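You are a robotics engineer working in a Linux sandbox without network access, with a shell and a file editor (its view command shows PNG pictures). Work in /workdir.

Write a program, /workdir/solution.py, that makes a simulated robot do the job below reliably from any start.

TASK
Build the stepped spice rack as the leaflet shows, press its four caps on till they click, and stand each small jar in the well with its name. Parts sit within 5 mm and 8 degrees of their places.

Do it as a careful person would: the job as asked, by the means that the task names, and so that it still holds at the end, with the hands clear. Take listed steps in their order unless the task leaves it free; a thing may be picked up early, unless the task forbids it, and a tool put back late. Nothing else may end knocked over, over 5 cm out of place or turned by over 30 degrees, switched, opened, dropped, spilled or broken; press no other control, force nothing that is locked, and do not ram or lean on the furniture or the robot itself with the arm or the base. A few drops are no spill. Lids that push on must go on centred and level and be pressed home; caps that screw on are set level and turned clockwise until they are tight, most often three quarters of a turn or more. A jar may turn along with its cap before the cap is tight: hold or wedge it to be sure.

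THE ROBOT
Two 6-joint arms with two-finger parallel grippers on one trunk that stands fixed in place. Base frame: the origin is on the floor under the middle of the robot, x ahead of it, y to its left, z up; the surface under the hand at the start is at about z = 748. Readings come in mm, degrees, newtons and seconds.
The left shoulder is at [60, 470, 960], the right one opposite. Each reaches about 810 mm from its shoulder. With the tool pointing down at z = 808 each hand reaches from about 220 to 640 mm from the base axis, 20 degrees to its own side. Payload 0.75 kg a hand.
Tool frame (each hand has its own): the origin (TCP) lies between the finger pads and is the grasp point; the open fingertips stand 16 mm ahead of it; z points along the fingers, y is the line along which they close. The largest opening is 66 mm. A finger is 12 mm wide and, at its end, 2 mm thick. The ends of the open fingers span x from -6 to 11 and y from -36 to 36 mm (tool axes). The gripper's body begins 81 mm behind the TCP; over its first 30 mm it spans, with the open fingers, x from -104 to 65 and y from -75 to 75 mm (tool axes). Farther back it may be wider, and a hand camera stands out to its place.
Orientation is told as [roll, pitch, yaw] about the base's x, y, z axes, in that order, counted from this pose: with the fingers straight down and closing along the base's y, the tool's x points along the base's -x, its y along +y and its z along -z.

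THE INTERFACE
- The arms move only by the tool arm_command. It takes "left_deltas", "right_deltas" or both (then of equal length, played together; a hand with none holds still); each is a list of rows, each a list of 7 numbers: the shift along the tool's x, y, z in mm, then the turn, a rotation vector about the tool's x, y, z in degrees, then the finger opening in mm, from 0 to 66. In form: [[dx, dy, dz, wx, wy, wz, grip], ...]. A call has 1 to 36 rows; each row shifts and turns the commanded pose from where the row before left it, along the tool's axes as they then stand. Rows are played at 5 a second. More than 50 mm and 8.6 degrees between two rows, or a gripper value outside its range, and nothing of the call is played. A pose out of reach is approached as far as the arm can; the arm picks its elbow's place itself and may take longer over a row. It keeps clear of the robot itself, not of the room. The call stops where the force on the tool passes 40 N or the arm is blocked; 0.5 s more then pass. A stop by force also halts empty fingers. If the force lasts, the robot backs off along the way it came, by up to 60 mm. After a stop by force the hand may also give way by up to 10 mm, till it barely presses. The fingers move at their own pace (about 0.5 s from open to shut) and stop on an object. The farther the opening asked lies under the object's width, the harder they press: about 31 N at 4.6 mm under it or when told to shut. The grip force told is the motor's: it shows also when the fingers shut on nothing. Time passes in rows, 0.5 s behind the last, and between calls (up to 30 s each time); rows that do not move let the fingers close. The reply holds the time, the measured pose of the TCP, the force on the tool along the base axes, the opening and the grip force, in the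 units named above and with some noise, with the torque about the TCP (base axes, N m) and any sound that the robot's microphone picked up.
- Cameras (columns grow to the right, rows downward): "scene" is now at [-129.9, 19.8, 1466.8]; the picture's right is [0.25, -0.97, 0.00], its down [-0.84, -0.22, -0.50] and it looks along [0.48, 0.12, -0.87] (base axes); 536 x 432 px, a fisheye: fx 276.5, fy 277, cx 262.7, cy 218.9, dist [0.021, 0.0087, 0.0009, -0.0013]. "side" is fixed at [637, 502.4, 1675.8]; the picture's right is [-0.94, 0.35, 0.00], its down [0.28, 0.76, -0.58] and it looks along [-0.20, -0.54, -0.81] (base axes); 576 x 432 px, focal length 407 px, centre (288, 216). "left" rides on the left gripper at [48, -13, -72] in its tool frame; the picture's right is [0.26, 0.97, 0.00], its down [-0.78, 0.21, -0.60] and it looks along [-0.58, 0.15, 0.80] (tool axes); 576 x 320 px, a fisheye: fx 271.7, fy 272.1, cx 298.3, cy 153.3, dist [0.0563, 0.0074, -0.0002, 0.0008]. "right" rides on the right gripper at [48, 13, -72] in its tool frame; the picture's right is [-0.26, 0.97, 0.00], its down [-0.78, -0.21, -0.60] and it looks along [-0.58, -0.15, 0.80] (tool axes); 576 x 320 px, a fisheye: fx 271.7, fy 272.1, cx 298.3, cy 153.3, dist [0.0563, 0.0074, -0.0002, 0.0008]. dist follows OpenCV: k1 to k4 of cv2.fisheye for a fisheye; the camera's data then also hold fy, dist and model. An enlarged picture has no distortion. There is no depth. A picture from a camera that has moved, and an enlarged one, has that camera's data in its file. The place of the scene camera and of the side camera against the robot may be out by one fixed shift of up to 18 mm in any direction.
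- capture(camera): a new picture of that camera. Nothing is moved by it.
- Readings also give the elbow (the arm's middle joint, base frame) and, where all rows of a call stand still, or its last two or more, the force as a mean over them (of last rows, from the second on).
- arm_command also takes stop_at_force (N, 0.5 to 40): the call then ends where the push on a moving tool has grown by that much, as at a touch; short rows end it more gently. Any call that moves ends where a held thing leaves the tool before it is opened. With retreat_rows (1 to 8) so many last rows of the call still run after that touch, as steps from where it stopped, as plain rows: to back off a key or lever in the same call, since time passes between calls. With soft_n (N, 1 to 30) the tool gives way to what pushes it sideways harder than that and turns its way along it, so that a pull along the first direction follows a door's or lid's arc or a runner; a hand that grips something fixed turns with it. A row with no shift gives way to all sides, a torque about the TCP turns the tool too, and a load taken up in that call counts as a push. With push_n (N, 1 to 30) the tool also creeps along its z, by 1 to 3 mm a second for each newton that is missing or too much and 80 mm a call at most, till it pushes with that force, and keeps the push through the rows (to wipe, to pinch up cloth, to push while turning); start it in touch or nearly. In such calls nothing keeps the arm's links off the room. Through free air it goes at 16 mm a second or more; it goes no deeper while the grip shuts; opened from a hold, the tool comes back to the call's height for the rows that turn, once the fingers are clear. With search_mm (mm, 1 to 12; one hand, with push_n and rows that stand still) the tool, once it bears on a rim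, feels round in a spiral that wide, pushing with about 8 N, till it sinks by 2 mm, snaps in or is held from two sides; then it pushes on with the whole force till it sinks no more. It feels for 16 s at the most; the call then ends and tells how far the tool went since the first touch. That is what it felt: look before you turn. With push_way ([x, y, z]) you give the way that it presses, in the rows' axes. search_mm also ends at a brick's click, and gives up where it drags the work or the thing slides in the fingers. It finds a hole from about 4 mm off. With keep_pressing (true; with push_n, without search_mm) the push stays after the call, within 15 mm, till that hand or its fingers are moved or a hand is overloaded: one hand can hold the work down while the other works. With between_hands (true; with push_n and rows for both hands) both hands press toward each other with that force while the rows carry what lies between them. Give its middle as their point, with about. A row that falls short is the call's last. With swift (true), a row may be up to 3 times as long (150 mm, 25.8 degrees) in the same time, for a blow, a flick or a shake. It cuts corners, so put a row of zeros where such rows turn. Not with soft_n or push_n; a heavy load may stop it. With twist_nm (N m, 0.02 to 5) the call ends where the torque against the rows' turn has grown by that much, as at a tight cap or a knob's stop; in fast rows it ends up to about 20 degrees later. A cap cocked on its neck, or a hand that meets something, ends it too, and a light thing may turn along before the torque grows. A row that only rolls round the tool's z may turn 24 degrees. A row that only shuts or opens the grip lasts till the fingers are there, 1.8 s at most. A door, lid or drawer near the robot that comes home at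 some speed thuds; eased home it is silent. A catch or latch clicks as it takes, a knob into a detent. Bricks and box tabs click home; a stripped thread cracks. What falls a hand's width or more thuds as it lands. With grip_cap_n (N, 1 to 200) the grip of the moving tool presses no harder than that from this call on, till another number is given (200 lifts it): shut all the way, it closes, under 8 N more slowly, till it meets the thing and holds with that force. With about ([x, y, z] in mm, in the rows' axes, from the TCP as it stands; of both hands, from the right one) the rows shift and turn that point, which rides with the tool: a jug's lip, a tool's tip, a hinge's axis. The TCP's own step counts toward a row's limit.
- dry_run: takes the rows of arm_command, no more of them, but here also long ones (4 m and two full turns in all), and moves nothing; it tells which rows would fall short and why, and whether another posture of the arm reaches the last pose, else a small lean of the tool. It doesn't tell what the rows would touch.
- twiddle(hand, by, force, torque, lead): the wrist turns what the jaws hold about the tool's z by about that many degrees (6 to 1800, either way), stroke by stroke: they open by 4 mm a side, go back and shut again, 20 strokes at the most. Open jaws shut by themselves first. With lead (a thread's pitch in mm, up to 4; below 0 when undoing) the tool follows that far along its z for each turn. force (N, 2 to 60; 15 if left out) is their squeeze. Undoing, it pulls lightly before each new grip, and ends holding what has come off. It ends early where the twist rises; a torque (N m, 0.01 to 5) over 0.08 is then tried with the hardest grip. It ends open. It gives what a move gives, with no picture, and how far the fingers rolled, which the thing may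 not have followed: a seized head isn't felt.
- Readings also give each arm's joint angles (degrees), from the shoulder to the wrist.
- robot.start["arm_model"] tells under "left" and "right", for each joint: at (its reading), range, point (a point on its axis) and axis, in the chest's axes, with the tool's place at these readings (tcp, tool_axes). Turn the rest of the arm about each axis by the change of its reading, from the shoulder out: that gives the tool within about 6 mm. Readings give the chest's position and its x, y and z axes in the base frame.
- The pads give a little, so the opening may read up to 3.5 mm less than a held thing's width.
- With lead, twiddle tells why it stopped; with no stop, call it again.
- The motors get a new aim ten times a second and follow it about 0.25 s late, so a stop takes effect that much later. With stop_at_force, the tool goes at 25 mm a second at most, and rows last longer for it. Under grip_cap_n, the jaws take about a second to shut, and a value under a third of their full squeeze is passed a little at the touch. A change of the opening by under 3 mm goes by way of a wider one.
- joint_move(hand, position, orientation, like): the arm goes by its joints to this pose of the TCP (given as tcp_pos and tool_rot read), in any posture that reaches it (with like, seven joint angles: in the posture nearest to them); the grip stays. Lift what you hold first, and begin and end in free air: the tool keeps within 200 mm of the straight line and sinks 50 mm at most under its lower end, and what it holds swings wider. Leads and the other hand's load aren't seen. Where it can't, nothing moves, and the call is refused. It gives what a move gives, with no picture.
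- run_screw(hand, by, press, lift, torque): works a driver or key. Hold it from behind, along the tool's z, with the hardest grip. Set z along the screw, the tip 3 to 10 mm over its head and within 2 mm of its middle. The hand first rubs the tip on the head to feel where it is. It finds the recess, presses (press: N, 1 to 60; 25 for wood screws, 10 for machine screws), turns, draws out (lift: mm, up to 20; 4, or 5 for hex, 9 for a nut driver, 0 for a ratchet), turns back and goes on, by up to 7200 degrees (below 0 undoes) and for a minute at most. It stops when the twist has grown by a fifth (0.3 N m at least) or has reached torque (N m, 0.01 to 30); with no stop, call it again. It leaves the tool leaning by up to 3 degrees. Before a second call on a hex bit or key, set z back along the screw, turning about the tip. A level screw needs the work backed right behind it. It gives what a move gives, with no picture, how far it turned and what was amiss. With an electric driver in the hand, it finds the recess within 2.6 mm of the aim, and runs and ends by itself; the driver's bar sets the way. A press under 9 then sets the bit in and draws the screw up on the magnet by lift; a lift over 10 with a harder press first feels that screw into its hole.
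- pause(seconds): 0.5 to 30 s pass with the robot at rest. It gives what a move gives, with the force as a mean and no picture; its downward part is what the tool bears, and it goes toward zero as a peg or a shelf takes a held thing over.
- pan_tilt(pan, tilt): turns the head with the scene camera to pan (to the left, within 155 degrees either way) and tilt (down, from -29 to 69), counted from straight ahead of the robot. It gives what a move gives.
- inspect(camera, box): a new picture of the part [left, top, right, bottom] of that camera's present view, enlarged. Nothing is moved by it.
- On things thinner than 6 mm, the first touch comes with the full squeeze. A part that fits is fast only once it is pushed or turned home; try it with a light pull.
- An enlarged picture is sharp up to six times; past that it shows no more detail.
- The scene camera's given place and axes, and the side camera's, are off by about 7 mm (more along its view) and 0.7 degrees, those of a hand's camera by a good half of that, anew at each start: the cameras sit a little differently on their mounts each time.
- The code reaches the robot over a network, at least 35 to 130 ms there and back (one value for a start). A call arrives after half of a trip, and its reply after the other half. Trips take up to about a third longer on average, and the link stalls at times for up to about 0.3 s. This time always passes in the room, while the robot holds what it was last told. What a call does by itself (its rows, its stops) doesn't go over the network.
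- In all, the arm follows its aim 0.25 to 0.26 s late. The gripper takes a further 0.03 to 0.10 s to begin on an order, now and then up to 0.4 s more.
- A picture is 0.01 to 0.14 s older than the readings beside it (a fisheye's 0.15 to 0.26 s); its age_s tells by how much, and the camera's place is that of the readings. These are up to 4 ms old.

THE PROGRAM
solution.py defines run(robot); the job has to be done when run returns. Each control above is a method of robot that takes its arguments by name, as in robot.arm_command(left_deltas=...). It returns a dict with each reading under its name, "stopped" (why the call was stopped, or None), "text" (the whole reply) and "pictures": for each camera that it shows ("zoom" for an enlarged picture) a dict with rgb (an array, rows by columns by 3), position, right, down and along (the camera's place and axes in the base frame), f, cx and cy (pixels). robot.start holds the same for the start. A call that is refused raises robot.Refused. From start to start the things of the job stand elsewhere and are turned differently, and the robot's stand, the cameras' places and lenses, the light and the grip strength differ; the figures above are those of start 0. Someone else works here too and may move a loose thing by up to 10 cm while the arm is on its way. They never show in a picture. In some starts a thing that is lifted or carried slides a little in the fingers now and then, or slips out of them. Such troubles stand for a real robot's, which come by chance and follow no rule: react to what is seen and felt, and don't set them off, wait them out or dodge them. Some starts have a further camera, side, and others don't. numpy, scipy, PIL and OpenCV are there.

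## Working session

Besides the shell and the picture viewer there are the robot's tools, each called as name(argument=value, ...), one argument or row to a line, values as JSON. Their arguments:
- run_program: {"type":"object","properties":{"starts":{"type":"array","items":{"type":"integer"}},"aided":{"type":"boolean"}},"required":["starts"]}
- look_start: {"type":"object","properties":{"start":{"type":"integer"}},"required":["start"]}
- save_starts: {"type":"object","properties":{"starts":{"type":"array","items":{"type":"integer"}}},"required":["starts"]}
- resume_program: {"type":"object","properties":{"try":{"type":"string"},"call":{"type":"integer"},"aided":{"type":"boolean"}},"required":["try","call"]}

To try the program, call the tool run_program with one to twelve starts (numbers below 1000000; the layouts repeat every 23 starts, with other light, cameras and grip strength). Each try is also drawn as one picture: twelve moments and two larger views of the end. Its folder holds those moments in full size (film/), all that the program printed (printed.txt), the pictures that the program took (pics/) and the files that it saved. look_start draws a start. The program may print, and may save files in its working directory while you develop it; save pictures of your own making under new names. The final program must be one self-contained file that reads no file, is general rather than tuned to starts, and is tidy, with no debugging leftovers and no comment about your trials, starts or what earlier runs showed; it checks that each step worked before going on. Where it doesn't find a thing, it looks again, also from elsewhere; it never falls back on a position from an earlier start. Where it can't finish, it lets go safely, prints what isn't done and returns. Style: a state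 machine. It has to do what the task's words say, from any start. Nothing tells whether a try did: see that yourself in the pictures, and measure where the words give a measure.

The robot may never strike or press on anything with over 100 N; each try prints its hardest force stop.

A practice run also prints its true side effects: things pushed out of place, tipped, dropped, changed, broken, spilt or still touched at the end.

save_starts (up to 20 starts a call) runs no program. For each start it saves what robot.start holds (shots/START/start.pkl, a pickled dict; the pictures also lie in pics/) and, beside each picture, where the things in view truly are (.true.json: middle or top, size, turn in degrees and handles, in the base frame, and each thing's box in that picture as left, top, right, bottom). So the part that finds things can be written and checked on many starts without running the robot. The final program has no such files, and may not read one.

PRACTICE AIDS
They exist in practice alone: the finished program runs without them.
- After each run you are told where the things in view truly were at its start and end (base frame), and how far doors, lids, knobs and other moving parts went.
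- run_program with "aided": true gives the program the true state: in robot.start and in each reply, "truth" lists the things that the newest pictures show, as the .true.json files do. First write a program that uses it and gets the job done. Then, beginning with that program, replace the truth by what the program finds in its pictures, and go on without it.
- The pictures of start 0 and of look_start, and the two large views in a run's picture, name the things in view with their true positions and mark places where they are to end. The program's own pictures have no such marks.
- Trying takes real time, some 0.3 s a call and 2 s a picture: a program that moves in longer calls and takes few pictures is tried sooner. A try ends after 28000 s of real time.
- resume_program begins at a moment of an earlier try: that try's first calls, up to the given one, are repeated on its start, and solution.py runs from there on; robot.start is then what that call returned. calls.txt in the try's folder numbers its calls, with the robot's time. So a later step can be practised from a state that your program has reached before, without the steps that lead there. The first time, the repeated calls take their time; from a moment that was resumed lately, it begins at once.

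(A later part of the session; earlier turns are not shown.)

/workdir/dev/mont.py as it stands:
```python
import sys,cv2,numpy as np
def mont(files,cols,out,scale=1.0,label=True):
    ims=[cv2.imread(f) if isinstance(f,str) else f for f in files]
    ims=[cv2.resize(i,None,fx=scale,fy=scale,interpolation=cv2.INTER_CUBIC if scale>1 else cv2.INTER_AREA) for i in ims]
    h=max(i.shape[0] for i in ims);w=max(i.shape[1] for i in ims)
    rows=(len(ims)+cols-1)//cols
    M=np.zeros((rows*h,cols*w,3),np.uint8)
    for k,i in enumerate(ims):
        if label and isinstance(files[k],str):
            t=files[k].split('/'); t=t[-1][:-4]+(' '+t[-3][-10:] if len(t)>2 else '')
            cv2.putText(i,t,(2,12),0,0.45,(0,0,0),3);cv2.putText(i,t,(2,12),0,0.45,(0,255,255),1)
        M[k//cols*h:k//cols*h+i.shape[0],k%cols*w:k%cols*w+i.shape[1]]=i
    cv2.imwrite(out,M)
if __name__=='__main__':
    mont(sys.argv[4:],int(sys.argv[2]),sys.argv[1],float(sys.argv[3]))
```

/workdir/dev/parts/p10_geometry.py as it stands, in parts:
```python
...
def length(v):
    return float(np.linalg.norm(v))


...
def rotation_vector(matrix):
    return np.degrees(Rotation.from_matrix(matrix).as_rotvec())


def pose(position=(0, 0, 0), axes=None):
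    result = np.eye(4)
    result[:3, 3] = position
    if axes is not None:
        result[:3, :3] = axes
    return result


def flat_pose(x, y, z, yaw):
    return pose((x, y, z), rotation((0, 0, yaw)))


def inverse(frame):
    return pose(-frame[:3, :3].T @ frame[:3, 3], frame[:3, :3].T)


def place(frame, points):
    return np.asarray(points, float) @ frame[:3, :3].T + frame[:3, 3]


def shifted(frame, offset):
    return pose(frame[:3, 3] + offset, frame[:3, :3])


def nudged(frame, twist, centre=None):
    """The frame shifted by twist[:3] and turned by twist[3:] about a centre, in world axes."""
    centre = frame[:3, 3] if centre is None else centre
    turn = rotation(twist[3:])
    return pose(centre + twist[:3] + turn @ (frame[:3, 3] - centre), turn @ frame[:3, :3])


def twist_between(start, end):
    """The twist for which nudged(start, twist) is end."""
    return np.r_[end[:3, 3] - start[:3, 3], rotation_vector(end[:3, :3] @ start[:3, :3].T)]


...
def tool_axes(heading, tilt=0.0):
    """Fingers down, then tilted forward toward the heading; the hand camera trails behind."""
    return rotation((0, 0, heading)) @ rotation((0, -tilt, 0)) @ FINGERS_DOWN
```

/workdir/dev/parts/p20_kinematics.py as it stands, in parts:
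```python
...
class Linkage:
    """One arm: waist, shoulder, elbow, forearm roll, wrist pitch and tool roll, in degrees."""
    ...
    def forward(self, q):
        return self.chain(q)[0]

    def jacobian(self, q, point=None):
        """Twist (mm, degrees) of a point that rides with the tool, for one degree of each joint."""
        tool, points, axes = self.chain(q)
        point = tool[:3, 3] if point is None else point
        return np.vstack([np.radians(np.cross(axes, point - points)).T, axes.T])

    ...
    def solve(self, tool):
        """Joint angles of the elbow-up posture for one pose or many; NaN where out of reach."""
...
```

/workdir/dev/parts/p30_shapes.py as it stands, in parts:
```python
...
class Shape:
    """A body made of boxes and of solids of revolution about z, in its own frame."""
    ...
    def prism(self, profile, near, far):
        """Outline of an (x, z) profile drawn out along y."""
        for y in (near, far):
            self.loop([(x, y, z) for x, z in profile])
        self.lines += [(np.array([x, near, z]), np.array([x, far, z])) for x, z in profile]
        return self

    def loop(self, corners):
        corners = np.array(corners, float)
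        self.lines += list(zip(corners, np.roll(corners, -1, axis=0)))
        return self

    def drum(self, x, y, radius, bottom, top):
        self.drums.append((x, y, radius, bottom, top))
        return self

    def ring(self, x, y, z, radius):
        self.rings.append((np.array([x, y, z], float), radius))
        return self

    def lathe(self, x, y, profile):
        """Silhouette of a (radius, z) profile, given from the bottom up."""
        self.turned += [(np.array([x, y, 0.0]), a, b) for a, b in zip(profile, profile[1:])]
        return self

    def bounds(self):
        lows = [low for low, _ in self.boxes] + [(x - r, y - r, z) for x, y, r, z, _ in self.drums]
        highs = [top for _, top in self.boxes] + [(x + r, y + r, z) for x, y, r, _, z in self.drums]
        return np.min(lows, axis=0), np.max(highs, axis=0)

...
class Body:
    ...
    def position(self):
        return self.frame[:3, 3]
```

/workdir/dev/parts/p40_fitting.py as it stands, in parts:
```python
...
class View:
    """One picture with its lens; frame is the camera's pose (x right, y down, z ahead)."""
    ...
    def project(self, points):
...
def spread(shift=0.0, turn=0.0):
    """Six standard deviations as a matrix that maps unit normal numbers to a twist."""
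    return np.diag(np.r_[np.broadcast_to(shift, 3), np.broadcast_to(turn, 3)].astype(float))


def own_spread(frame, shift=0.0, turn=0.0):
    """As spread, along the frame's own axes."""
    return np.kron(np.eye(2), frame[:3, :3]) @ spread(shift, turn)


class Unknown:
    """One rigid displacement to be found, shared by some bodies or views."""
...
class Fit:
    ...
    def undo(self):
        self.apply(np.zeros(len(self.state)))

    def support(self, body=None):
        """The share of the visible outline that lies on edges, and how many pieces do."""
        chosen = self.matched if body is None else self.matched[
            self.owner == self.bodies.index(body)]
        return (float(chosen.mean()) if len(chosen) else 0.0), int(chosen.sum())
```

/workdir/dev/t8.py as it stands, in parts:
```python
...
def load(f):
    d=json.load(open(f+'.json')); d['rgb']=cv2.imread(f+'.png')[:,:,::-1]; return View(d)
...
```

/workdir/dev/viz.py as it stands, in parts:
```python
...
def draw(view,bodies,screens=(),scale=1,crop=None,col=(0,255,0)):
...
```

View /workdir/v/a.png

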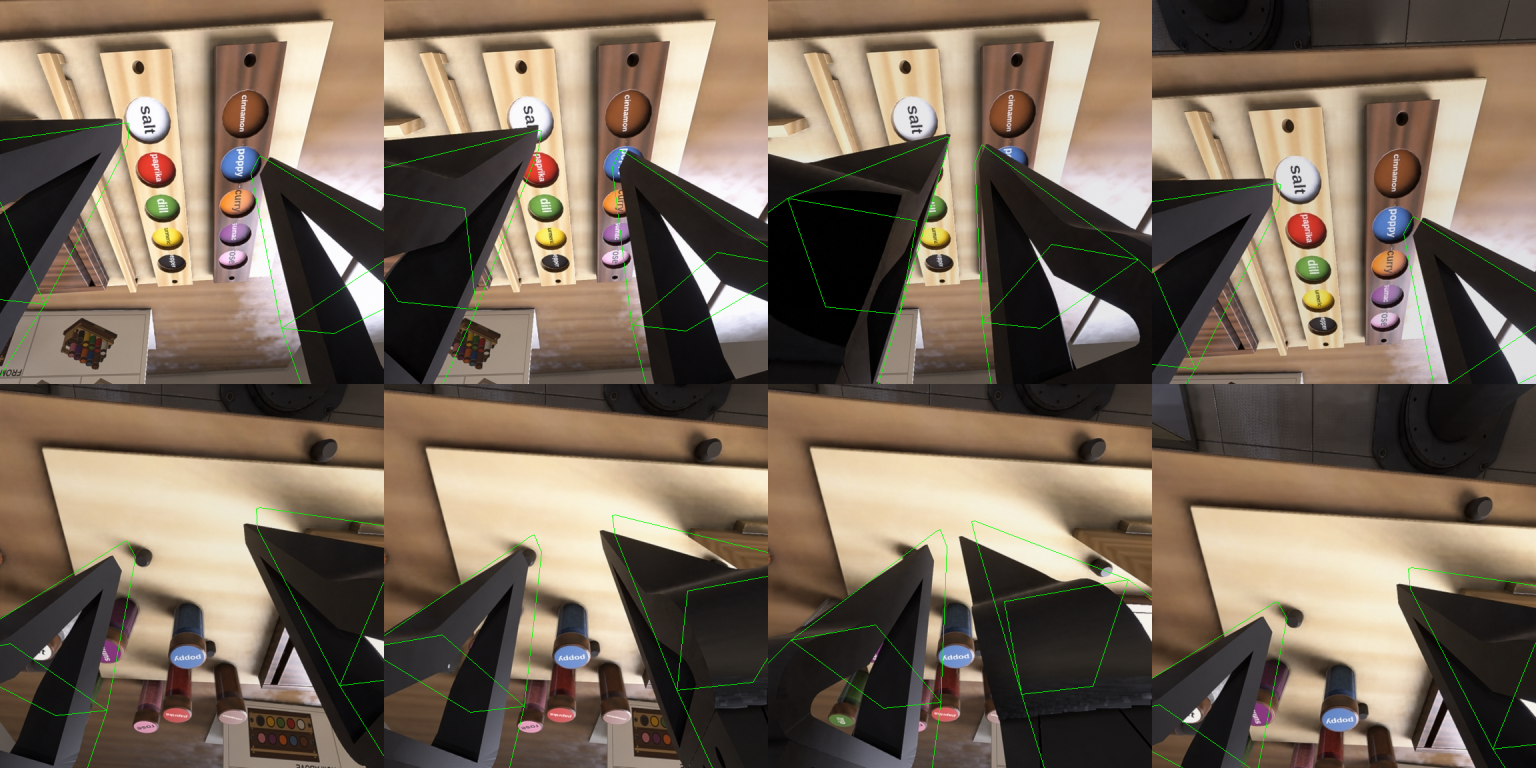

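```bash
cd /workdir/dev/parts; cat > p35_kit.py <<'E'
# ----------------------------------------------------------------------------------------------
# The kit. Each part's origin is the middle of its underside. In the finished rack x runs from
# the front to the back and y to the left.
# ----------------------------------------------------------------------------------------------

BOARD_THICKNESS = 12.0
PLINTH_HEIGHT, GROOVE_DEPTH = 20.0, 10.0
SIDE_Y = 145.0
LOW_PEG, HIGH_PEG = (-41.0, 30.0), (21.5, 78.0)
PEG_HEIGHT = 24.0
SHELF_THICKNESS, WELL_DEPTH, WELL_PITCH = 14.0, 8.0, 51.0
RAIL_SEAT = (63.5, 105.0)
JAR_RADIUS, JAR_HEIGHT = 20.0, 70.0
CAP_RADIUS, CAP_HEIGHT = 9.0, 18.0


def plinth_shape():
    shape = Shape().box((-88, -162, 0), (88, 162, PLINTH_HEIGHT))
    for y in (SIDE_Y, -SIDE_Y):
        shape.loop([(x, y + across, PLINTH_HEIGHT) for x, across in
                    ((-75.8, -5.8), (75.8, -5.8), (75.8, 5.8), (-75.8, 5.8))])
    return shape


def side_shape():
    low, high = LOW_PEG[1], HIGH_PEG[1]
    shape = Shape().prism([(-75, 0), (75, 0), (75, 125), (69, 125), (69, 115), (58, 115), (58, 125),
                           (52, 125), (52, high), (-10, high), (-10, low), (-75, low)], -5, 5)
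    for front, back, top in ((-75, 75, low), (-10, 75, high), (52, 75, 115), (52, 58, 125),
                             (69, 75, 125)):
        shape.box((front, -5, 0), (back, 5, top), outlined=False)
    for x, z in (LOW_PEG, HIGH_PEG):
        shape.drum(x, 0, 4.0, z, z + PEG_HEIGHT - 1.5)
        shape.lathe(x, 0, [(4.0, z), (4.0, z + PEG_HEIGHT - 4.0), (2.8, z + PEG_HEIGHT - 1.2)])
    return shape


def shelf_shape():
    shape = Shape().box((-28, -156, 0), (28, 156, SHELF_THICKNESS))
    for well in range(-2, 3):
        shape.ring(0, well * WELL_PITCH, SHELF_THICKNESS, 21.5)
    for y in (SIDE_Y, -SIDE_Y):
        shape.ring(0, y, SHELF_THICKNESS, 4.8)
    return shape


def rail_shape():
    inner, outer = SIDE_Y - 5.8, SIDE_Y + 5.8
    shape = Shape()
    for near, far, bottom in ((-158, 158, 10), (-inner, inner, 0), (outer, 158, 0),
                              (-158, -outer, 0)):
        shape.box((-5, near, bottom), (5, far, 20), outlined=False)
    half = [(inner, 0), (inner, 10), (outer, 10), (outer, 0), (158, 0), (158, 20)]
    profile = half + [(-y, z) for y, z in reversed(half)]
    for x in (-5, 5):
        shape.loop([(x, y, z) for y, z in profile])
    shape.lines += [(np.array([-5.0, y, z]), np.array([5.0, y, z])) for y, z in profile]
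    return shape


def jar_shape():
    glass, lid = JAR_RADIUS - 0.5, 56.0
    shape = Shape().drum(0, 0, glass, 0, lid).drum(0, 0, JAR_RADIUS, lid, JAR_HEIGHT)
    for z, radius in ((JAR_HEIGHT, JAR_RADIUS), (JAR_HEIGHT, 18.0), (lid, JAR_RADIUS), (0, glass)):
        shape.ring(0, 0, z, radius)
    shape.lathe(0, 0, [(glass, 0), (glass, lid - 5.0)])
    return shape.lathe(0, 0, [(JAR_RADIUS, lid), (JAR_RADIUS, JAR_HEIGHT)])


def cap_shape():
    shoulder, crown = 14.0, 6.0
    shape = Shape().drum(0, 0, CAP_RADIUS, 0, shoulder).drum(0, 0, crown, 0, CAP_HEIGHT)
    shape.ring(0, 0, CAP_HEIGHT, crown).ring(0, 0, 0, CAP_RADIUS)
    return shape.lathe(0, 0, [(CAP_RADIUS, 0), (CAP_RADIUS, shoulder), (crown, CAP_HEIGHT)])


SHAPES = {"plinth": plinth_shape(), "side": side_shape(), "shelf": shelf_shape(),
          "rail": rail_shape(), "jar": jar_shape(), "cap": cap_shape(),
          "holder": Shape().box((-30, 5.5, 0), (30, 13, 12)).box((-30, -13, 0), (30, -5.5, 12))}


class Part(Body):
    """A thing of the job. A loose one may be anywhere; a mounted one rides with the plinth."""

    def __init__(self, kind, frame, name=""):
        super().__init__(SHAPES[kind], frame, name or kind)
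        self.kind = kind
        self.mounted = False

    @property
    def round(self):
        return self.kind in ("jar", "cap")

    @property
    def middle(self):
        return place(self.frame, np.mean(self.shape.bounds(), axis=0))

    def scatter(self, shift, turn):
        """Spread of the pose in world axes, without the idle spin of a round part."""
        scatter = spread(shift, turn)
        if self.round:
            scatter[3:] -= np.outer(self.frame[:3, 2], self.frame[:3, 2]) @ scatter[3:]
        return np.where(np.abs(scatter) > 1e-6, scatter, 0.0)


E
cat > p45_gripper.py <<'E'
# ----------------------------------------------------------------------------------------------
# The gripper's form, in tool axes
# ----------------------------------------------------------------------------------------------

FULL_OPENING = 66.0
FINGERTIP = 16.5
FINGER_SECTIONS = np.array([  # depth behind the tip, x from, x to, y from, y to
    (0.0, -1.0, 10.5, 0.0, 2.0), (16.0, -6.5, 13.0, 0.0, 8.2), (45.0, -17.0, 18.0, 0.0, 20.0),
    (64.0, -25.0, 30.0, 0.0, 27.0), (92.0, -25.0, 30.0, 0.0, 27.0)])
HAND_BOXES = (((-36, -75, -112), (30, 75, -77)), ((28, -32, -100), (66, 32, -67)),
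              ((-114, -25, -140), (-60, 25, -86)), ((-62, -25, -130), (-30, 25, -90)),
              ((-40, -40, -240), (40, 40, -112)))


def finger_points(opening, depths, across=2):
    """Points around both fingers at these depths behind the tips: (finger, depth, point, xyz)."""
    depths = np.asarray(depths, float)
    x0, x1, y0, y1 = (np.interp(depths, FINGER_SECTIONS[:, 0], column)
                      for column in FINGER_SECTIONS.T[1:])
    points = np.array([[np.c_[x, side * (opening / 2 + y), FINGERTIP - depths]
                        for x in np.linspace(x0, x1, across) for y in (y0, y1)]
                       for side in (1, -1)])
    return points.transpose(0, 2, 1, 3)


def box_points(low, high, pitch):
    """Points about pitch apart on the faces of a box."""
    ticks = [np.linspace(a, b, math.ceil((b - a) / pitch) + 1) for a, b in zip(low, high)]
    grid = np.stack(np.meshgrid(*ticks), axis=-1).reshape(-1, 3)
    return grid[((grid == low) | (grid == high)).any(axis=1)]


def finger_shadow(view, tool, opening, margin):
    """Mask of the pixels of a hand camera's picture that the fingers may cover."""
    mask = np.zeros((view.height, view.width), np.uint8)
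    for finger in finger_points(opening, (0, 16, 45, 64, 72)):
        pixels = np.clip(view.project(place(tool, finger)), -4000, 4000).round().astype(np.int32)
        for near, far in zip(pixels, pixels[1:]):
            cv2.fillConvexPoly(mask, cv2.convexHull(np.vstack([near, far])), 1)
    return cv2.distanceTransform(1 - mask, cv2.DIST_L2, 3) <= margin


E
cat > p50_arm.py <<'E'
# ----------------------------------------------------------------------------------------------
# Arms: calibration against what the hand camera sees, and moves that allow for sag and friction
# ----------------------------------------------------------------------------------------------

class Bumped(Exception):
    """A move was stopped before its end."""


class Calibration:
    """Maps an arm's joint readings to where its tool and its camera truly are."""

    JOINTS, BASE, SAG, MOUNT = slice(0, 6), slice(6, 12), slice(12, 18), slice(18, 24)
    PRIOR = np.array([1.2, 2.0, 2.0, 2.5, 2.5, 2.5, 10.0, 10.0, 4.0, 0.3, 0.3, 0.5,
                      1e-3, 0.06, 0.1, 0.6, 0.6, 1e-3, 3.5, 3.5, 3.5, 0.45, 0.45, 0.45])
    NOISE = np.diag(np.array([0.45, 0.45, 0.45, 0.12, 0.12, 0.12]) ** 2)

    def __init__(self, linkage, mount):
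        self.linkage, self.mount = linkage, mount
        self.values = np.zeros(len(self.PRIOR))
        self.covariance = np.diag(self.PRIOR**2)
        self.sightings = []
        self.local = np.zeros(6)

    def offsets(self, q):
        return self.values[self.JOINTS] + self.values[self.SAG] * self.linkage.weight(q)

    def modelled(self, q):
        return nudged(self.linkage.forward(q + self.offsets(q)), self.values[self.BASE],
                      self.linkage.shoulder)

    def tool(self, q):
        return nudged(self.modelled(q), self.local)

    def camera(self, tool):
        return tool @ nudged(self.mount, self.values[self.MOUNT])

    def rough_joints(self, tools):
        """Joint angles for many poses at once, without the small terms."""
        base = nudged(np.eye(4), self.values[self.BASE], self.linkage.shoulder)
        return self.linkage.solve(inverse(base) @ tools) - self.values[self.JOINTS]

    def joints(self, tool):
        """The readings at which the tool is at this pose; NaN if it is out of reach."""
        q = self.rough_joints(nudged(tool, -self.local))
        return q - self.values[self.SAG] * self.linkage.weight(q)

    def slope(self, q):
        """The camera's modelled pose, and its twist for a unit of each value."""
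        tool = self.modelled(q)
        camera = self.camera(tool)
        joints = self.linkage.jacobian(q + self.offsets(q), camera[:3, 3])
        base = np.eye(6)
        base[:3, 3:] = np.radians(np.cross(np.eye(3), camera[:3, 3] - self.linkage.shoulder)).T
        return camera, np.hstack([joints, base, joints * self.linkage.weight(q),
                                  np.kron(np.eye(2), tool[:3, :3])])

    def doubt(self, q):
        """Covariance of the camera's pose at these readings."""
        slope = self.slope(q)[1]
        return slope @ self.covariance @ slope.T + 2.0 * self.NOISE

    def learn(self, q, camera, information):
        """Adds a measured camera pose and fits all values anew."""
        weight = np.linalg.inv(np.linalg.inv(information + 1e-6 * np.eye(6)) + self.NOISE)
        self.sightings.append((q, camera, weight))
        del self.sightings[12:-24]
        for _ in range(2):
            normal, push = np.diag(self.PRIOR**-2), -self.values / self.PRIOR**2
            for readings, seen, weight in self.sightings:
                expected, slope = self.slope(readings)
                miss = twist_between(expected, seen)
                if len(self.sightings) > 4:
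                    weight = weight / math.sqrt(1.0 + miss @ weight @ miss / 20.0)
                normal += slope.T @ weight @ slope
                push += slope.T @ weight @ miss
            self.covariance = np.linalg.inv(normal)
            self.values = self.values + self.covariance @ push
        tool = camera @ inverse(self.camera(np.eye(4)))
        self.local = twist_between(self.modelled(q), tool)


class Arm:
    """One arm with its gripper. Poses are true ones, in the frame of the head camera's survey."""

    GIVE = np.array([0.14, 0.14, 0.13, 0.55, 0.45, 0.55])
    FRICTION = np.array([0.12, 0.10, 0.33, 0.12, 0.12, 0.12])
    LOADED_FRICTION = np.array([0.0, 0.09, 0.0, 0.0, 0.0, 0.0])
    ROWS_PER_CALL = 36

    def __init__(self, robot, hand):
        self.robot, self.hand = robot, hand
        self.side = 1.0 if hand == "left" else -1.0
        shoulder = np.add(robot.start["arm_model"][hand]["point"][1], robot.start["chest position"])
        self.linkage = Linkage(shoulder, hand == "left")
        self.read(robot.start)
        self.aim = self.reading
        self.opening = FULL_OPENING
        self.bias = np.zeros((2, 6))
        self.held, self.grasp = None, None
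        told = View(robot.start["pictures"][hand]).told
        self.calibration = Calibration(self.linkage, inverse(self.reading) @ told)

    def read(self, reply):
        turn = Rotation.from_euler("xyz", reply[self.hand + "_tool_rot"], degrees=True)
        self.reading = pose(reply[self.hand + "_tcp_pos"], turn.as_matrix() @ FINGERS_DOWN)
        self.q = self.linkage.solve(self.reading)
        self.width = reply[self.hand + "_width"]
        self.force = np.array(reply[self.hand + "_wrist_force"])
        self.reply = reply

    @property
    def tool(self):
        return self.calibration.tool(self.q)

    def lead(self, q, way):
        """How far the command must run ahead of joints that move this way."""
        weight = self.linkage.weight(q)
        friction = self.FRICTION + self.LOADED_FRICTION * np.abs(weight)
        return np.sign(way) * friction - self.GIVE * weight + self.bias[(way > 0) * 1, range(6)]

    def swing(self, q):
        """A free move by the joints; afterwards the commanded pose is known exactly."""
        aim = self.linkage.forward(q + self.lead(q, q - self.q))
        angles = Rotation.from_matrix(aim[:3, :3] @ FINGERS_DOWN).as_euler("xyz", degrees=True)
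        self.read(self.robot.joint_move(hand=self.hand, position=aim[:3, 3].tolist(),
                                        orientation=angles.tolist(),
                                        like=np.insert(q, 2, 0.0).tolist()))
        self.aim = aim

    def play(self, aims, **options):
        """Sends commanded poses as rows, split where a step is too long."""
        rows = []
        for aim in aims:
            start, twist = self.aim, twist_between(self.aim, aim)
            count = math.ceil(max(length(twist[:3]) / 49.0, length(twist[3:]) / 8.4, 1e-6))
            for share in np.arange(1, count + 1) / count:
                step = inverse(self.aim) @ nudged(start, twist * share)
                rows.append([*step[:3, 3].tolist(), *rotation_vector(step[:3, :3]).tolist(),
                             float(self.opening)])
                self.aim = self.aim @ step
        for first in range(0, len(rows), self.ROWS_PER_CALL):
            deltas = {self.hand + "_deltas": rows[first:first + self.ROWS_PER_CALL]}
            self.read(self.robot.arm_command(**deltas, **options))
            if self.reply["stopped"]:
                self.aim = self.linkage.forward(self.q + self.lead(self.q, np.zeros(6)))
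                raise Bumped(self.reply["stopped"])

    def follow(self, path, push=None, **options):
        """Moves through joint readings, a row each. A push (N, world axes) grows along the way."""
        q, lead, aims = self.q, self.linkage.solve(self.aim) - self.q, []
        pushes = np.zeros((len(path), 3)) if push is None else np.broadcast_to(push, (len(path), 3))
        for target, force in zip(path, pushes):
            way = target - q
            share = np.clip(np.abs(way) / 0.08, 0.0, 1.0)
            lead = lead + share * (self.lead(target, way) - lead)
            torque = np.degrees(force @ self.linkage.jacobian(target)[:3]) / 1000.0
            aims.append(self.linkage.forward(target + lead + self.GIVE * torque))
            q = target
        self.play(aims, **options)
        miss = self.linkage.solve(self.aim) - self.q - self.lead(self.q, way)
        if push is None and np.abs(miss).max() < 1.5:
            self.bias[(way > 0) * 1, range(6)] += 0.2 * miss * (np.abs(way) > 0.08)

    def path(self, start, end, stride):
        """Joint readings along the straight line between two tool poses, easing in at its end."""
        twist = twist_between(start, end)
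        rows = max(length(twist[:3]) / stride, length(twist[3:]) / 6.0, 1e-6)
        shares = list(np.arange(1, math.ceil(rows) + 1) / math.ceil(rows))
        if rows > 0.5:
            shares.insert(-1, 1.0 - 0.2 / math.ceil(rows))
        return [self.calibration.joints(nudged(start, twist * share)) for share in shares]

    def move(self, tool, stride=20.0, **options):
        """A straight move, at about stride millimetres a row."""
        self.follow(self.path(self.tool, tool, stride), **options)

    def grip(self, opening, rows=1, **options):
        self.opening = opening
        self.play([self.aim] * rows, **options)


E
cd /workdir; python3 - <<'E'
import pickle
S=pickle.load(open('shots/0/start.pkl','rb')); print([k for k in S])
E
```

```text
['stopped', 'text', 'time_s', 'left_tcp_pos', 'left_tool_rot', 'left_wrist_force', 'left_wrist_torque', 'left_width', 'left_finger_force', 'left_joint angles', 'left_elbow', 'right_tcp_pos', 'right_tool_rot', 'right_wrist_force', 'right_wrist_torque', 'right_width', 'right_finger_force', 'right_joint angles', 'right_elbow', 'chest position', 'chest axes', 'head pan, tilt', 'pictures', 'arm_model']
```

```bash
cd /workdir/dev/parts; cat > p60_world.py <<'E'
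# ----------------------------------------------------------------------------------------------
# What is known of the bench, kept up to date by looking
# ----------------------------------------------------------------------------------------------

class World:
    HAND_BOX = [98, 0, 498, 200]

    def __init__(self, robot):
        self.robot = robot
        self.arms = [Arm(robot, hand) for hand in HANDS]
        self.parts = []
        self.plinth = None

    def rack(self):
        return [part for part in self.parts if part.mounted]

    def hand_view(self, arm):
        """A picture of the hand camera at its calibrated pose, and the arm's readings for it."""
        calibration = arm.calibration
        view = View(self.robot.inspect(camera=arm.hand, box=self.HAND_BOX)["pictures"]["zoom"])
        arm.q = arm.linkage.solve(view.told @ inverse(calibration.mount))
        view.frame = calibration.camera(arm.tool)
        unsure = math.sqrt(calibration.covariance.diagonal()[calibration.MOUNT][:3].max())
        view.blind = finger_shadow(view, arm.tool, arm.width, 6.0 + 6.0 * unsure)
        if arm.held:
            arm.held.frame = arm.tool @ inverse(arm.grasp)
        return view

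    def look(self, arm, sought=(), shift=(1, 1, 0.5), turn=(0.3, 0.3, 0.5), slip=1.0):
        """Measures the camera, the held part and the sought parts in one picture."""
        view = self.hand_view(arm)
        prior = arm.calibration.doubt(arm.q)
        held = [arm.held] if arm.held else []
        camera = Unknown([view] + held, np.linalg.cholesky(prior))
        unknowns = [camera]
        if held:
            scatter = own_spread(arm.tool, np.multiply((1.5, 0.6, 1.5), slip),
                                 np.multiply((0.8, 2.0, 0.8), slip))
            unknowns.append(Unknown(held, scatter, arm.tool[:3, 3]))
        if sought:
            unknowns.append(Unknown(list(sought), sought[0].scatter(shift, turn)))
        near = [p for p in self.parts if length(p.middle - view.position) < 520.0]
        wide = np.trace(prior[:3, :3]) > 25.0
        fit = Fit([view], near, unknowns).run(6000 if wide else 600)
        share, count = fit.support()
        fit.good = share > 0.55 and count > 25
        if not fit.good:
            fit.undo()
            return fit
        information = np.linalg.inv(camera.covariance) - np.linalg.inv(prior)
        arm.calibration.learn(arm.q, view.frame, information)
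        if held:
            arm.grasp = inverse(arm.held.frame) @ arm.tool
        return fit

    def calibrate(self, arm, spots, count=8):
        """Looks at known parts from the poses that teach most about the arm."""
        options = []
        for spot in spots:
            for heading in range(-180, 180, 30):
                for tilt in (-25, 0, 25):
                    axes = tool_axes(heading, tilt)
                    q = arm.calibration.joints(pose(spot - 200.0 * axes[:, 2], axes))
                    if comfortable(q):
                        options.append(q)
        for _ in range(count):
            def gain(q):
                doubt = arm.calibration.doubt(q)
                return np.linalg.slogdet(doubt)[1] - 0.004 * np.abs(q - arm.q).max()
            q = options.pop(int(np.argmax([gain(q) for q in options])))
            rows = math.ceil(np.abs(q - arm.q).max() / 6.0)
            arm.follow(np.linspace(arm.q, q, rows + 1)[1:])
            yield self.look(arm)


def comfortable(q):
    low = np.array([-120.0, -60.0, 24.0, -150.0, 14.0, -165.0])
    high = np.array([150.0, 66.0, 150.0, 150.0, 118.0, 165.0])
    return ((q > low) & (q < high)).all(axis=-1)


E
cd /workdir; cat > dev/exp.py <<'E'
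"""dev helpers for aided experiments"""
from viz import *
import time
def truth(r):
    t=r['truth']; return t['things'] if isinstance(t,dict) else t
def aided_world(robot):
    W=World(robot)
    for a in W.arms:
        a.swing(a.linkage.solve(pose((150,720*a.side,1100),tool_axes(60*a.side))))
    robot.pan_tilt(pan=0,tilt=48)
    for t in truth(robot.capture(camera='scene')):
        n=t['name'];x,y,z=t['centre']
        if t['tilt']: continue
        k=[k for k in('plinth','side','shelf','rail','jar') if k in n][0]
        P=Part(k,flat_pose(x,y,z-35 if k=='jar' else 760,t['yaw']+90),n); W.parts.append(P)
        if k=='plinth': W.plinth=P; P.mounted=True
        if k=='side': W.parts.append(Part('holder',P.frame))
    return W
N=[0]
def show(fit,tag=''):
    N[0]+=1; cv2.imwrite('fit%03d.jpg'%N[0],draw(fit.views[0],fit.bodies))
    print('%d %s sup %.2f %d'%(N[0],tag,*fit.support()),*[u.twist for u in fit.unknowns],file=LOG,flush=True)
LOG=open('log.txt','w')
def log(*a): print(*a,file=LOG,flush=True)
def go(arm,T):
    q=arm.calibration.joints(T); assert comfortable(q),q
    arm.follow(np.linspace(arm.q,q,math.ceil(np.abs(q-arm.q).max()/4.0)+1)[1:])
def rel(A,B):
    D=inverse(A)@B; return np.r_[D[:3,3],rotation_vector(D[:3,:3])]
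def park(a):
    q=a.linkage.solve(pose((150,720*a.side,1100),tool_axes(60*a.side))); a.follow(np.linspace(a.q,q,math.ceil(np.abs(q-a.q).max()/5.0)+1)[1:])
E
cat > solution.py <<'E'
import sys; sys.path.insert(0,'/workdir/dev')
from exp import *
def run(robot):
    W=aided_world(robot); L,R=W.arms
    P=W.plinth
    sides=sorted([p for p in W.parts if p.kind=='side'],key=lambda p:-p.position[1])
    for a,S in zip(W.arms,sides):
        go(a,pose((330,250*a.side,1020),tool_axes(-40*a.side)))
        for f in W.calibrate(a,[P.position+(-70,y*a.side,20) for y in (0,130)]+[P.position+(-130,220*a.side,0)]): show(f,'cal')
        log(a.calibration.values,'\n',np.sqrt(a.calibration.covariance.diagonal()))
        g=pose((21,0,62),tool_axes(0,20 if a is L else 10))
        T=S.frame@g
        go(a,shifted(T,[0,0,110])); a.opening=40
        a.move(T@pose((0,0,-70))); show(W.look(a,[S],(1.5,1.5,.3),(.5,.5,1)),'pre'); T=S.frame@g
        a.move(T@pose((0,0,-30))); show(W.look(a,[S],(1,1,.3),(.5,.5,.5)),'pre'); T=S.frame@g
        a.move(T,10); log('at',rel(T,a.tool)); show(W.look(a,[S],(1,1,.3),(.5,.5,.5)),'at')
        a.grip(0); log('width',a.width,a.reply[a.hand+'_finger_force'],rel(T,a.tool))
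        a.held=S; a.grasp=inverse(S.frame)@a.tool
        a.move(shifted(a.tool,[0,0,40]),10); show(W.look(a),'held'); log('grasp',rel(g,a.grasp),a.width)
        G=P.frame@pose((0,SIDE_Y*a.side,PLINTH_HEIGHT))
        a.move(shifted(a.tool,[0,0,40]))
        a.move(shifted(G,[0,0,60])@a.grasp); show(W.look(a,[P]),'hover'); log('grasp',rel(g,a.grasp),a.width)
        for h in (15,4):
            G=P.frame@pose((0,SIDE_Y*a.side,PLINTH_HEIGHT))
            a.move(shifted(G,[0,0,h])@a.grasp,10); show(W.look(a,[P],slip=.3),'hover'); G=P.frame@pose((0,SIDE_Y*a.side,PLINTH_HEIGHT)); log('off',rel(G,S.frame))
        for k in range(4):
            a.follow(a.path(a.tool,shifted(G,[0,0,-7])@a.grasp,3),push=np.zeros(3))
            e=rel(G,a.tool@inverse(a.grasp)); log('down',e,a.force); show(W.look(a,[P],slip=.5),'down'); G=P.frame@pose((0,SIDE_Y*a.side,PLINTH_HEIGHT));log('seen',rel(G,S.frame))
            if e[2]<-3: break
            a.move(shifted(G,[0,0,4])@a.grasp,5); log('up',rel(G,a.tool@inverse(a.grasp)))
        for F in (0,5,10):
            a.follow(a.path(a.tool,shifted(G,[0,0,-13])@a.grasp,3),push=[0,0,-F]); log('seat',F,rel(G,a.tool@inverse(a.grasp)),a.force)
        show(W.look(a,[P]),'seat');G=P.frame@pose((0,SIDE_Y*a.side,PLINTH_HEIGHT));log('seen',rel(G,S.frame))
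        a.follow([a.q],push=np.zeros(3)); T=a.tool
        a.grip(30); a.held=None; log('released',rel(T,a.tool))
        a.move(shifted(a.tool,[0,0,70])); show(W.look(a,[S],1,1),'after'); log('seen',rel(G,S.frame)); S.mounted=True
        a.move(shifted(a.tool,[-100,0,40])); park(a)
E
```

```text
(no output)
```

run_program(
  starts=[0],
  aided=true,
)

```text
start 0: the program crashed; ended at 14 s after 5 calls; force stops 0; side effects: none; picture: runs/014_start0/film.png
truly, at the start (base frame, mm): spice rack plinth middle [550.0, -60.0, 770.0], turned -90.0 degrees; stepped side middle [385.0, 30.0, 822.0], turned 180.0 degrees; stepped side middle [385.0, -150.0, 822.0], turned 180.0 degrees; small salt jar middle [710.0, -348.0, 783.0], turned -72.0 degrees; small paprika jar middle [345.0, -324.0, 795.0], turned -6.0 degrees; small dill jar middle [337.0, -137.0, 795.0], turned -169.0 degrees; small turmeric jar middle [550.0, -280.0, 795.0], turned -81.0 degrees; small pepper jar middle [681.0, -483.0, 783.0], turned -95.0 degrees; light jar shelf middle [490.0, 210.0, 767.0], turned 0.0 degrees; small cinnamon jar middle [598.0, -538.0, 768.0], turned -180.0 degrees; small poppy jar middle [505.0, -534.0, 783.0], turned 42.0 degrees; small curry jar middle [472.0, -296.0, 795.0], turned -166.0 degrees; small sumac jar middle [326.0, -439.0, 795.0], turned 131.0 degrees; small rose jar middle [515.0, -393.0, 795.0], turned 163.0 degrees; dark jar shelf middle [537.0, 336.0, 767.0], turned -11.0 degrees; notched rail middle [490.0, 143.0, 770.0], turned 0.0 degrees
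truly, at the end (base frame, mm): spice rack plinth middle [550.0, -60.0, 770.0], turned -90.0 degrees; stepped side middle [385.0, 30.0, 822.0], turned 180.0 degrees; stepped side middle [385.0, -150.0, 822.0], turned 180.0 degrees; small salt jar middle [710.0, -348.0, 783.0], turned -72.0 degrees; small paprika jar middle [345.0, -324.0, 795.0], turned -6.0 degrees; small dill jar middle [337.0, -137.0, 795.0], turned -169.0 degrees; small turmeric jar middle [550.0, -280.0, 795.0], turned -81.0 degrees; small pepper jar middle [681.0, -483.0, 783.0], turned -95.0 degrees; light jar shelf middle [490.0, 210.0, 767.0], turned 0.0 degrees; small cinnamon jar middle [598.0, -538.0, 768.0], turned -180.0 degrees; small poppy jar middle [505.0, -534.0, 783.0], turned 42.0 degrees; small curry jar middle [472.0, -296.0, 795.0], turned -166.0 degrees; small sumac jar middle [326.0, -439.0, 795.0], turned 131.0 degrees; small rose jar middle [515.0, -393.0, 795.0], turned 163.0 degrees; dark jar shelf middle [537.0, 336.0, 767.0], turned -11.0 degrees; notched rail middle [490.0, 143.0, 770.0], turned 0.0 degrees
Traceback (most recent call last):
  File "solution.py", line 9, in run
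    for f in W.calibrate(a,[P.position+(-70,y*a.side,20) for y in (0,130)]+[P.position+(-130,220*a.side,0)]): show(f,'cal')
             ~~~~~~~~~~~^^^^^^^^^^^^^^^^^^^^^^^^^^^^^^^^^^^^^^^^^^^^^^^^^^^^^^^^^^^^^^^^^^^^^^^^^^^^^^^^^^^^
  File "/workdir/dev/parts/p60_world.py", line 72, in calibrate
    arm.follow(np.linspace(arm.q, q, rows + 1)[1:])
    ~~~~~~~~~~^^^^^^^^^^^^^^^^^^^^^^^^^^^^^^^^^^^^^
  File "/workdir/dev/parts/p50_arm.py", line 159, in follow
    self.play(aims, **options)
    ~~~~~~~~~^^^^^^^^^^^^^^^^^
  File "/workdir/dev/parts/p50_arm.py", line 134, in play
    start, twist = self.aim, twist_between(self.aim, aim)
                             ~~~~~~~~~~~~~^^^^^^^^^^^^^^^
  File "/workdir/dev/parts/p10_geometry.py", line 70, in twist_between
    return np.r_[end[:3, 3] - start[:3, 3], rotation_vector(end[:3, :3] @ start[:3, :3].T)]
                                            ~~~~~~~~~~~~~~~^^^^^^^^^^^^^^^^^^^^^^^^^^^^^^^
  File "/workdir/dev/parts/p10_geometry.py", line 34, in rotation_vector
    return np.degrees(Rotation.from_matrix(matrix).as_rotvec())
                      ~~~~~~~~~~~~~~~~~~~~^^^^^^^^
  File "scipy/spatial/transform/_rotation.pyx", line 1143, in scipy.spatial.transform._rotation.Rotation.from_matrix
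ValueError: Non-positive determinant (left-handed or null coordinate frame) in rotation matrix 0: [[ 0. -0.  0.]
 [-0.  0. -0.]
 [ 0. -0.  0.]].
```

```bash
cd /workdir; cat $(ls -d runs/* | tail -1)/log.txt
```

```text
(no output)
```

```bash
cd /workdir; python3 - <<'E'
f='dev/parts/p50_arm.py'; s=open(f).read()
s=s.replace('''            start, twist = self.aim, twist_between(self.aim, aim)
            count = math.ceil(max(length(twist[:3]) / 49.0, length(twist[3:]) / 8.4, 1e-6))
            for share in np.arange(1, count + 1) / count:
                step = inverse(self.aim) @ nudged(start, twist * share)
''','''            twist = twist_between(self.aim, aim)
            count = math.ceil(max(length(twist[:3]) / 49.0, length(twist[3:]) / 8.4, 1e-6))
            for stop in [nudged(self.aim, twist * k / count) for k in range(1, count)] + [aim]:
                step = inverse(self.aim) @ stop
''').replace("                self.aim = self.aim @ step\n","                self.aim = stop\n")
open(f,'w').write(s)
E
```

```text
(no output)
```

run_program(
  starts=[0],
  aided=true,
)

```text
start 0: the program ran to its end; ended at 198 s after 106 calls; force stops 0; side effects: none; picture: runs/015_start0/film.png
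truly, at the start (base frame, mm): spice rack plinth middle [550.0, -60.0, 770.0], turned -90.0 degrees; stepped side middle [385.0, 30.0, 822.0], turned 180.0 degrees; stepped side middle [385.0, -150.0, 822.0], turned 180.0 degrees; small salt jar middle [710.0, -348.0, 783.0], turned -72.0 degrees; small paprika jar middle [345.0, -324.0, 795.0], turned -6.0 degrees; small dill jar middle [337.0, -137.0, 795.0], turned -169.0 degrees; small turmeric jar middle [550.0, -280.0, 795.0], turned -81.0 degrees; small pepper jar middle [681.0, -483.0, 783.0], turned -95.0 degrees; light jar shelf middle [490.0, 210.0, 767.0], turned 0.0 degrees; small cinnamon jar middle [598.0, -538.0, 768.0], turned -180.0 degrees; small poppy jar middle [505.0, -534.0, 783.0], turned 42.0 degrees; small curry jar middle [472.0, -296.0, 795.0], turned -166.0 degrees; small sumac jar middle [326.0, -439.0, 795.0], turned 131.0 degrees; small rose jar middle [515.0, -393.0, 795.0], turned 163.0 degrees; dark jar shelf middle [537.0, 336.0, 767.0], turned -11.0 degrees; notched rail middle [490.0, 143.0, 770.0], turned 0.0 degrees
truly, at the end (base frame, mm): spice rack plinth middle [553.0, -62.0, 770.0], turned -91.0 degrees; stepped side middle [556.0, 83.0, 836.0], turned -91.0 degrees; stepped side middle [551.0, -207.0, 830.0], turned -91.0 degrees; small salt jar middle [710.0, -348.0, 783.0], turned -72.0 degrees; small paprika jar middle [345.0, -324.0, 795.0], turned -6.0 degrees; small dill jar middle [337.0, -137.0, 795.0], turned -169.0 degrees; small turmeric jar middle [550.0, -280.0, 795.0], turned -81.0 degrees; small pepper jar middle [681.0, -483.0, 783.0], turned -95.0 degrees; light jar shelf middle [490.0, 210.0, 767.0], turned 0.0 degrees; small cinnamon jar middle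 [598.0, -538.0, 768.0], turned -180.0 degrees; small poppy jar middle [505.0, -534.0, 783.0], turned 42.0 degrees; small curry jar middle [472.0, -296.0, 795.0], turned -166.0 degrees; small sumac jar middle [326.0, -439.0, 795.0], turned 131.0 degrees; small rose jar middle [515.0, -393.0, 795.0], turned 163.0 degrees; dark jar shelf middle [537.0, 336.0, 767.0], turned -11.0 degrees; notched rail middle [490.0, 143.0, 770.0], turned 0.0 degrees
```

```bash
cd /workdir; cat $(ls -d runs/* | tail -1)/log.txt
```

```text
1 cal sup 0.81 183 [-1.97  3.48  1.52  1.08  0.32 -0.38]
2 cal sup 0.76 234 [ 1.26 -3.99 -1.58  0.06  1.54 -0.59]
3 cal sup 0.88 255 [ 1.43 -4.4   2.58  0.25 -0.29 -0.54]
4 cal sup 0.87 291 [-1.05  4.02 -2.63 -0.32 -0.24  0.86]
5 cal sup 0.84 260 [-0.3  -2.84 -0.74 -0.3   0.06  0.01]
6 cal sup 0.88 248 [-0.4  -2.18 -0.87  0.63 -0.16 -0.51]
7 cal sup 0.81 290 [ 3.3   0.19  1.84 -0.73 -0.24  0.06]
8 cal sup 0.81 320 [ 0.29  1.94 -0.45  0.56  0.4  -0.04]
[-0.06 -0.28  0.23  0.3   0.55 -0.63  1.79 -0.16  5.54  0.36  0.08  0.01  0.    0.01 -0.    0.67  0.58 -0.    1.66 -1.39  3.32 -0.12  0.25  0.05] 
 [0.47 0.33 0.36 0.07 0.12 0.45 0.74 0.69 1.29 0.16 0.17 0.46 0.   0.02 0.09 0.28 0.3  0.   0.25 0.44 0.76 0.06 0.06 0.44]
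9 pre sup 0.81 246 [ 0.68 -0.02  1.09 -0.33  0.01  0.18] [-0.55  0.53  0.04  0.37  0.    0.07]
10 pre sup 0.76 268 [-0.34  0.64 -0.79 -0.01  0.04  0.06] [ 0.    0.38  0.13  0.24 -0.   -0.01]
at [-1.48  0.81  0.85 -0.24 -0.13  0.03]
11 at sup 0.76 257 [-0.19 -0.66 -0.41 -0.01 -0.11  0.11] [-0.    0.45  0.51 -0.23 -0.23  0.1 ]
width 8.9 31.2 [-2.85  1.02  1.23 -0.38 -0.14 -0.03]
12 held sup 0.66 82 [ 1.3  -0.3  -1.67  0.05  0.18 -0.12] [ 1.87 -0.28 -0.98 -0.99  0.75 -0.12]
grasp [-3.38 -0.7   1.08 -0.89  1.08  0.12] 8.9
13 hover sup 0.73 161 [-1.88  0.87  1.01  0.25  0.17 -0.04] [-0.25 -1.09  1.78  0.8   0.6  -0.17] [-0.2   0.23 -0.04  0.17 -0.    0.25]
grasp [-3.03  0.26  2.82 -0.16  0.47 -0.31] 8.9
14 hover sup 0.77 170 [ 0.35 -0.97  0.94 -0.24 -0.18 -0.02] [ 0.34 -0.29 -0.42 -0.07  0.19 -0.6 ] [ 0.27 -0.27 -0.57 -0.26 -0.1  -0.15]
off [-0.25 -1.57 15.4   0.28  0.13 -0.54]
15 hover sup 0.78 170 [ 0.28  0.03 -0.11 -0.04 -0.03  0.  ] [ 0.27 -0.14 -0.53 -0.12  0.07 -0.5 ] [ 0.18 -0.49 -0.21 -0.42  0.04 -0.97]
off [-2.15 -0.42  8.54  0.45  0.03  0.28]
down [-0.85 -2.25  1.34 -0.06 -0.07  0.05] [-9.8  6.3 12.6]
16 down sup 0.81 168 [-0.19  0.13 -0.2   0.1   0.03  0.04] [ 0.71 -0.07 -1.23  0.79  0.9  -0.53] [-0.02 -0.24 -0.01 -0.08  0.06 -0.28]
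seen [-2.19 -0.52  0.77  0.87  0.79 -0.12]
up [-1.77 -0.51  0.22  0.26  0.58 -0.2 ]
down [-1.14 -0.82 -2.68  0.08  0.37 -0.46] [ 13.5 -11.4  -0.9]
17 down sup 0.80 147 [ 0.03  0.02 -0.2  -0.    0.02 -0.06] [-0.01 -0.2  -0.04 -0.16 -0.08 -0.41] [ 0.34 -0.35  0.07  0.03 -0.04 -0.11]
seen [-1.94 -0.78 -3.02 -0.09  0.33 -0.77]
up [ 0.76  0.02  5.51  0.03 -0.05 -0.1 ]
down [ 2.11  0.58  0.45  0.16 -0.65 -0.06] [ 1.6 -1.5 10.8]
18 down sup 0.76 160 [-0.21  0.08  0.4   0.01 -0.01 -0.06] [ 0.46  0.19 -0.22 -0.17  1.25  0.22] [ 0.44  0.07 -0.18 -0.24 -0.04 -0.22]
seen [-0.22  0.06  2.07  0.16  0.67  0.35]
up [-0.9   0.92  2.54  0.06  0.12  0.26]
down [-0.69 -0.83 -1.01  0.36 -0.55 -0.52] [-16.7  13.4   9.1]
19 down sup 0.79 146 [-0.26 -0.27  0.15 -0.07 -0.04  0.06] [ 0.32 -0.15 -0.93 -0.09 -0.58 -0.55] [ 0.32 -0.03 -0.09 -0.19 -0.03 -0.35]
seen [-1.28 -1.2  -1.17  0.34 -1.12 -0.64]
up [-1.68 -0.5   1.35  0.25 -0.04 -0.22]
seat 0 [-0.25 -2.37 -2.87 -0.19 -0.46 -0.61] [-8.3  6.9 14.4]
seat 5 [ 2.11 -3.39 -3.18 -0.37 -0.67 -0.89] [-0.4 -0.3 15.3]
seat 10 [ 2.84 -2.81 -3.65 -0.16 -1.05 -0.92] [ 6.8 -5.9 20.3]
20 seat sup 0.77 138 [ 0.08  0.33 -0.18  0.1   0.03 -0.02] [-1.14 -0.38  0.77  0.01 -2.12 -0.63] [ 0.35 -1.25  0.23  0.19 -0.04 -0.13]
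seen [ 3.16 -1.34 -4.23 -0.21 -3.11 -1.49]
released [-0.36 -0.21 -0.59 -0.02 -0.19  0.19]
21 after sup 0.83 192 [ 0.19  0.65 -2.07  0.06 -0.03 -0.13] [0.06 0.5  0.03 0.56 0.01 1.96]
seen [ 3.2  -0.84 -4.19  0.41 -3.1   0.45]
22 cal sup 0.76 173 [-2.09 -3.36 -0.02  1.19 -0.48  1.68]
23 cal sup 0.74 156 [ 1.12 -2.93 -3.   -0.19  0.57 -1.62]
24 cal sup 0.66 176 [ 5.43  1.07 -2.28 -0.64 -0.2   0.86]
25 cal sup 0.76 195 [-2.73  1.25 -0.13 -0.9   0.03 -1.03]
26 cal sup 0.73 217 [ 1.71  0.71  2.23 -0.46  1.29  0.88]
27 cal sup 0.68 224 [-2.09 -1.22 -0.46  0.11 -0.18  0.01]
28 cal sup 0.73 213 [ 1.97  2.87 -0.37  0.14 -0.39 -0.03]
29 cal sup 0.75 251 [-0.1   1.87 -0.38 -0.39  0.11 -0.51]
[-0.33  0.5  -0.68  0.56  1.16 -1.85 -1.04  0.38  1.32  0.05 -0.52 -0.06  0.    0.01 -0.02  1.02  1.11  0.   -3.17  0.89  6.02 -0.19 -0.31 -0.03] 
 [0.47 0.26 0.35 0.08 0.13 0.45 0.59 0.54 1.08 0.13 0.17 0.46 0.   0.02 0.09 0.28 0.26 0.   0.26 0.41 0.68 0.06 0.07 0.44]
30 pre sup 0.74 236 [ 1.02 -1.14  1.76  0.29  0.28  0.1 ] [-0.02  0.02  0.04  0.08  0.59 -0.49]
31 pre sup 0.63 212 [ 0.72 -0.18 -0.21  0.06  0.43 -0.05] [-0.19 -0.62  0.   -0.35  0.41  0.21]
at [-0.47 -0.71 -0.37 -0.01  0.25  0.  ]
32 at sup 0.70 211 [-1.37  0.12 -0.36  0.04  0.39  0.22] [-0.37  1.62 -0.61  1.36 -0.3   0.21]
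width 9.3 31.1 [-0.57 -1.96  1.16  0.17  0.17 -0.37]
33 held sup 0.68 142 [-1.78 -0.72 -2.14 -0.39 -0.19 -0.16] [-1.55  0.03  1.6  -0.29 -0.04 -0.16]
grasp [-0.68  0.27  1.58  0.49 -0.9  -0.36] 9.3
34 hover sup 0.82 131 [ 1.79  0.77  0.7   0.21 -0.35 -0.06] [ 0.31 -0.49 -1.92  0.26  0.52  0.06] [ 1.65  0.19  0.29  0.37 -0.06  0.95]
grasp [-0.66  0.71 -0.38  0.74 -1.45 -0.33] 9.3
35 hover sup 0.77 113 [-0.48  0.16  0.65  0.25 -0.29 -0.03] [-0.09 -0.04 -0.35 -0.03  0.1  -0.15] [ 0.42  0.6  -0.06  0.04 -0.05  0.23]
off [-1.83  0.41 13.09 -0.03  0.02 -0.35]
36 hover sup 0.83 110 [ 0.2   0.01  0.99  0.28 -0.08 -0.02] [ 0.01 -0.04  0.17 -0.07 -0.08 -0.05] [ 0.01  0.79 -0.01 -0.01 -0.01  0.13]
off [-0.66 -0.11  3.27  0.26  0.08  0.  ]
down [-0.13 -0.78 -8.45  0.04  0.27 -0.41] [0.7 0.6 3.4]
37 down sup 0.82 97 [-0.95 -0.54  0.05  0.38 -0.23 -0.  ] [ 0.03 -0.02 -0.02  0.07  0.12 -0.01] [-0.01 -0.26  0.07 -0.06  0.07 -0.91]
seen [ 1.58  0.16 -9.16  0.59  0.09  0.53]
seat 0 [  1.71  -0.22 -12.14   0.14  -0.29   0.07] [3.9 2.1 4.7]
seat 5 [  2.03  -0.32 -13.09   0.14  -0.39   0.06] [6.7 3.9 8.3]
seat 10 [  2.13  -0.32 -13.19   0.14  -0.39   0.06] [-9.3 -6.5  9.7]
38 seat sup 0.83 95 [-0.55 -0.33  0.08  0.15 -0.18 -0.04] [ 0.8  -0.18 -0.65  0.27  2.46  0.07] [-0.   -0.13 -0.02  0.03  0.1  -0.21]
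seen [  0.97   0.27 -13.11   0.51   1.84   0.39]
released [-0.34 -0.41 -0.11  0.19 -0.2  -0.08]
39 after sup 0.78 150 [-0.4   0.2  -0.31 -0.27 -0.18 -0.09] [ 0.04  0.51  0.56  0.95 -1.17  0.44]
seen [  1.     0.78 -12.55   1.48   0.7    0.84]
```

```bash
cd /workdir; d=$(ls -d runs/* | tail -1); python3 dev/mont.py v/a.png 3 0.9 $d/fit0{03,11,12,15,20,36}.jpg
```

```text
(no output)
```

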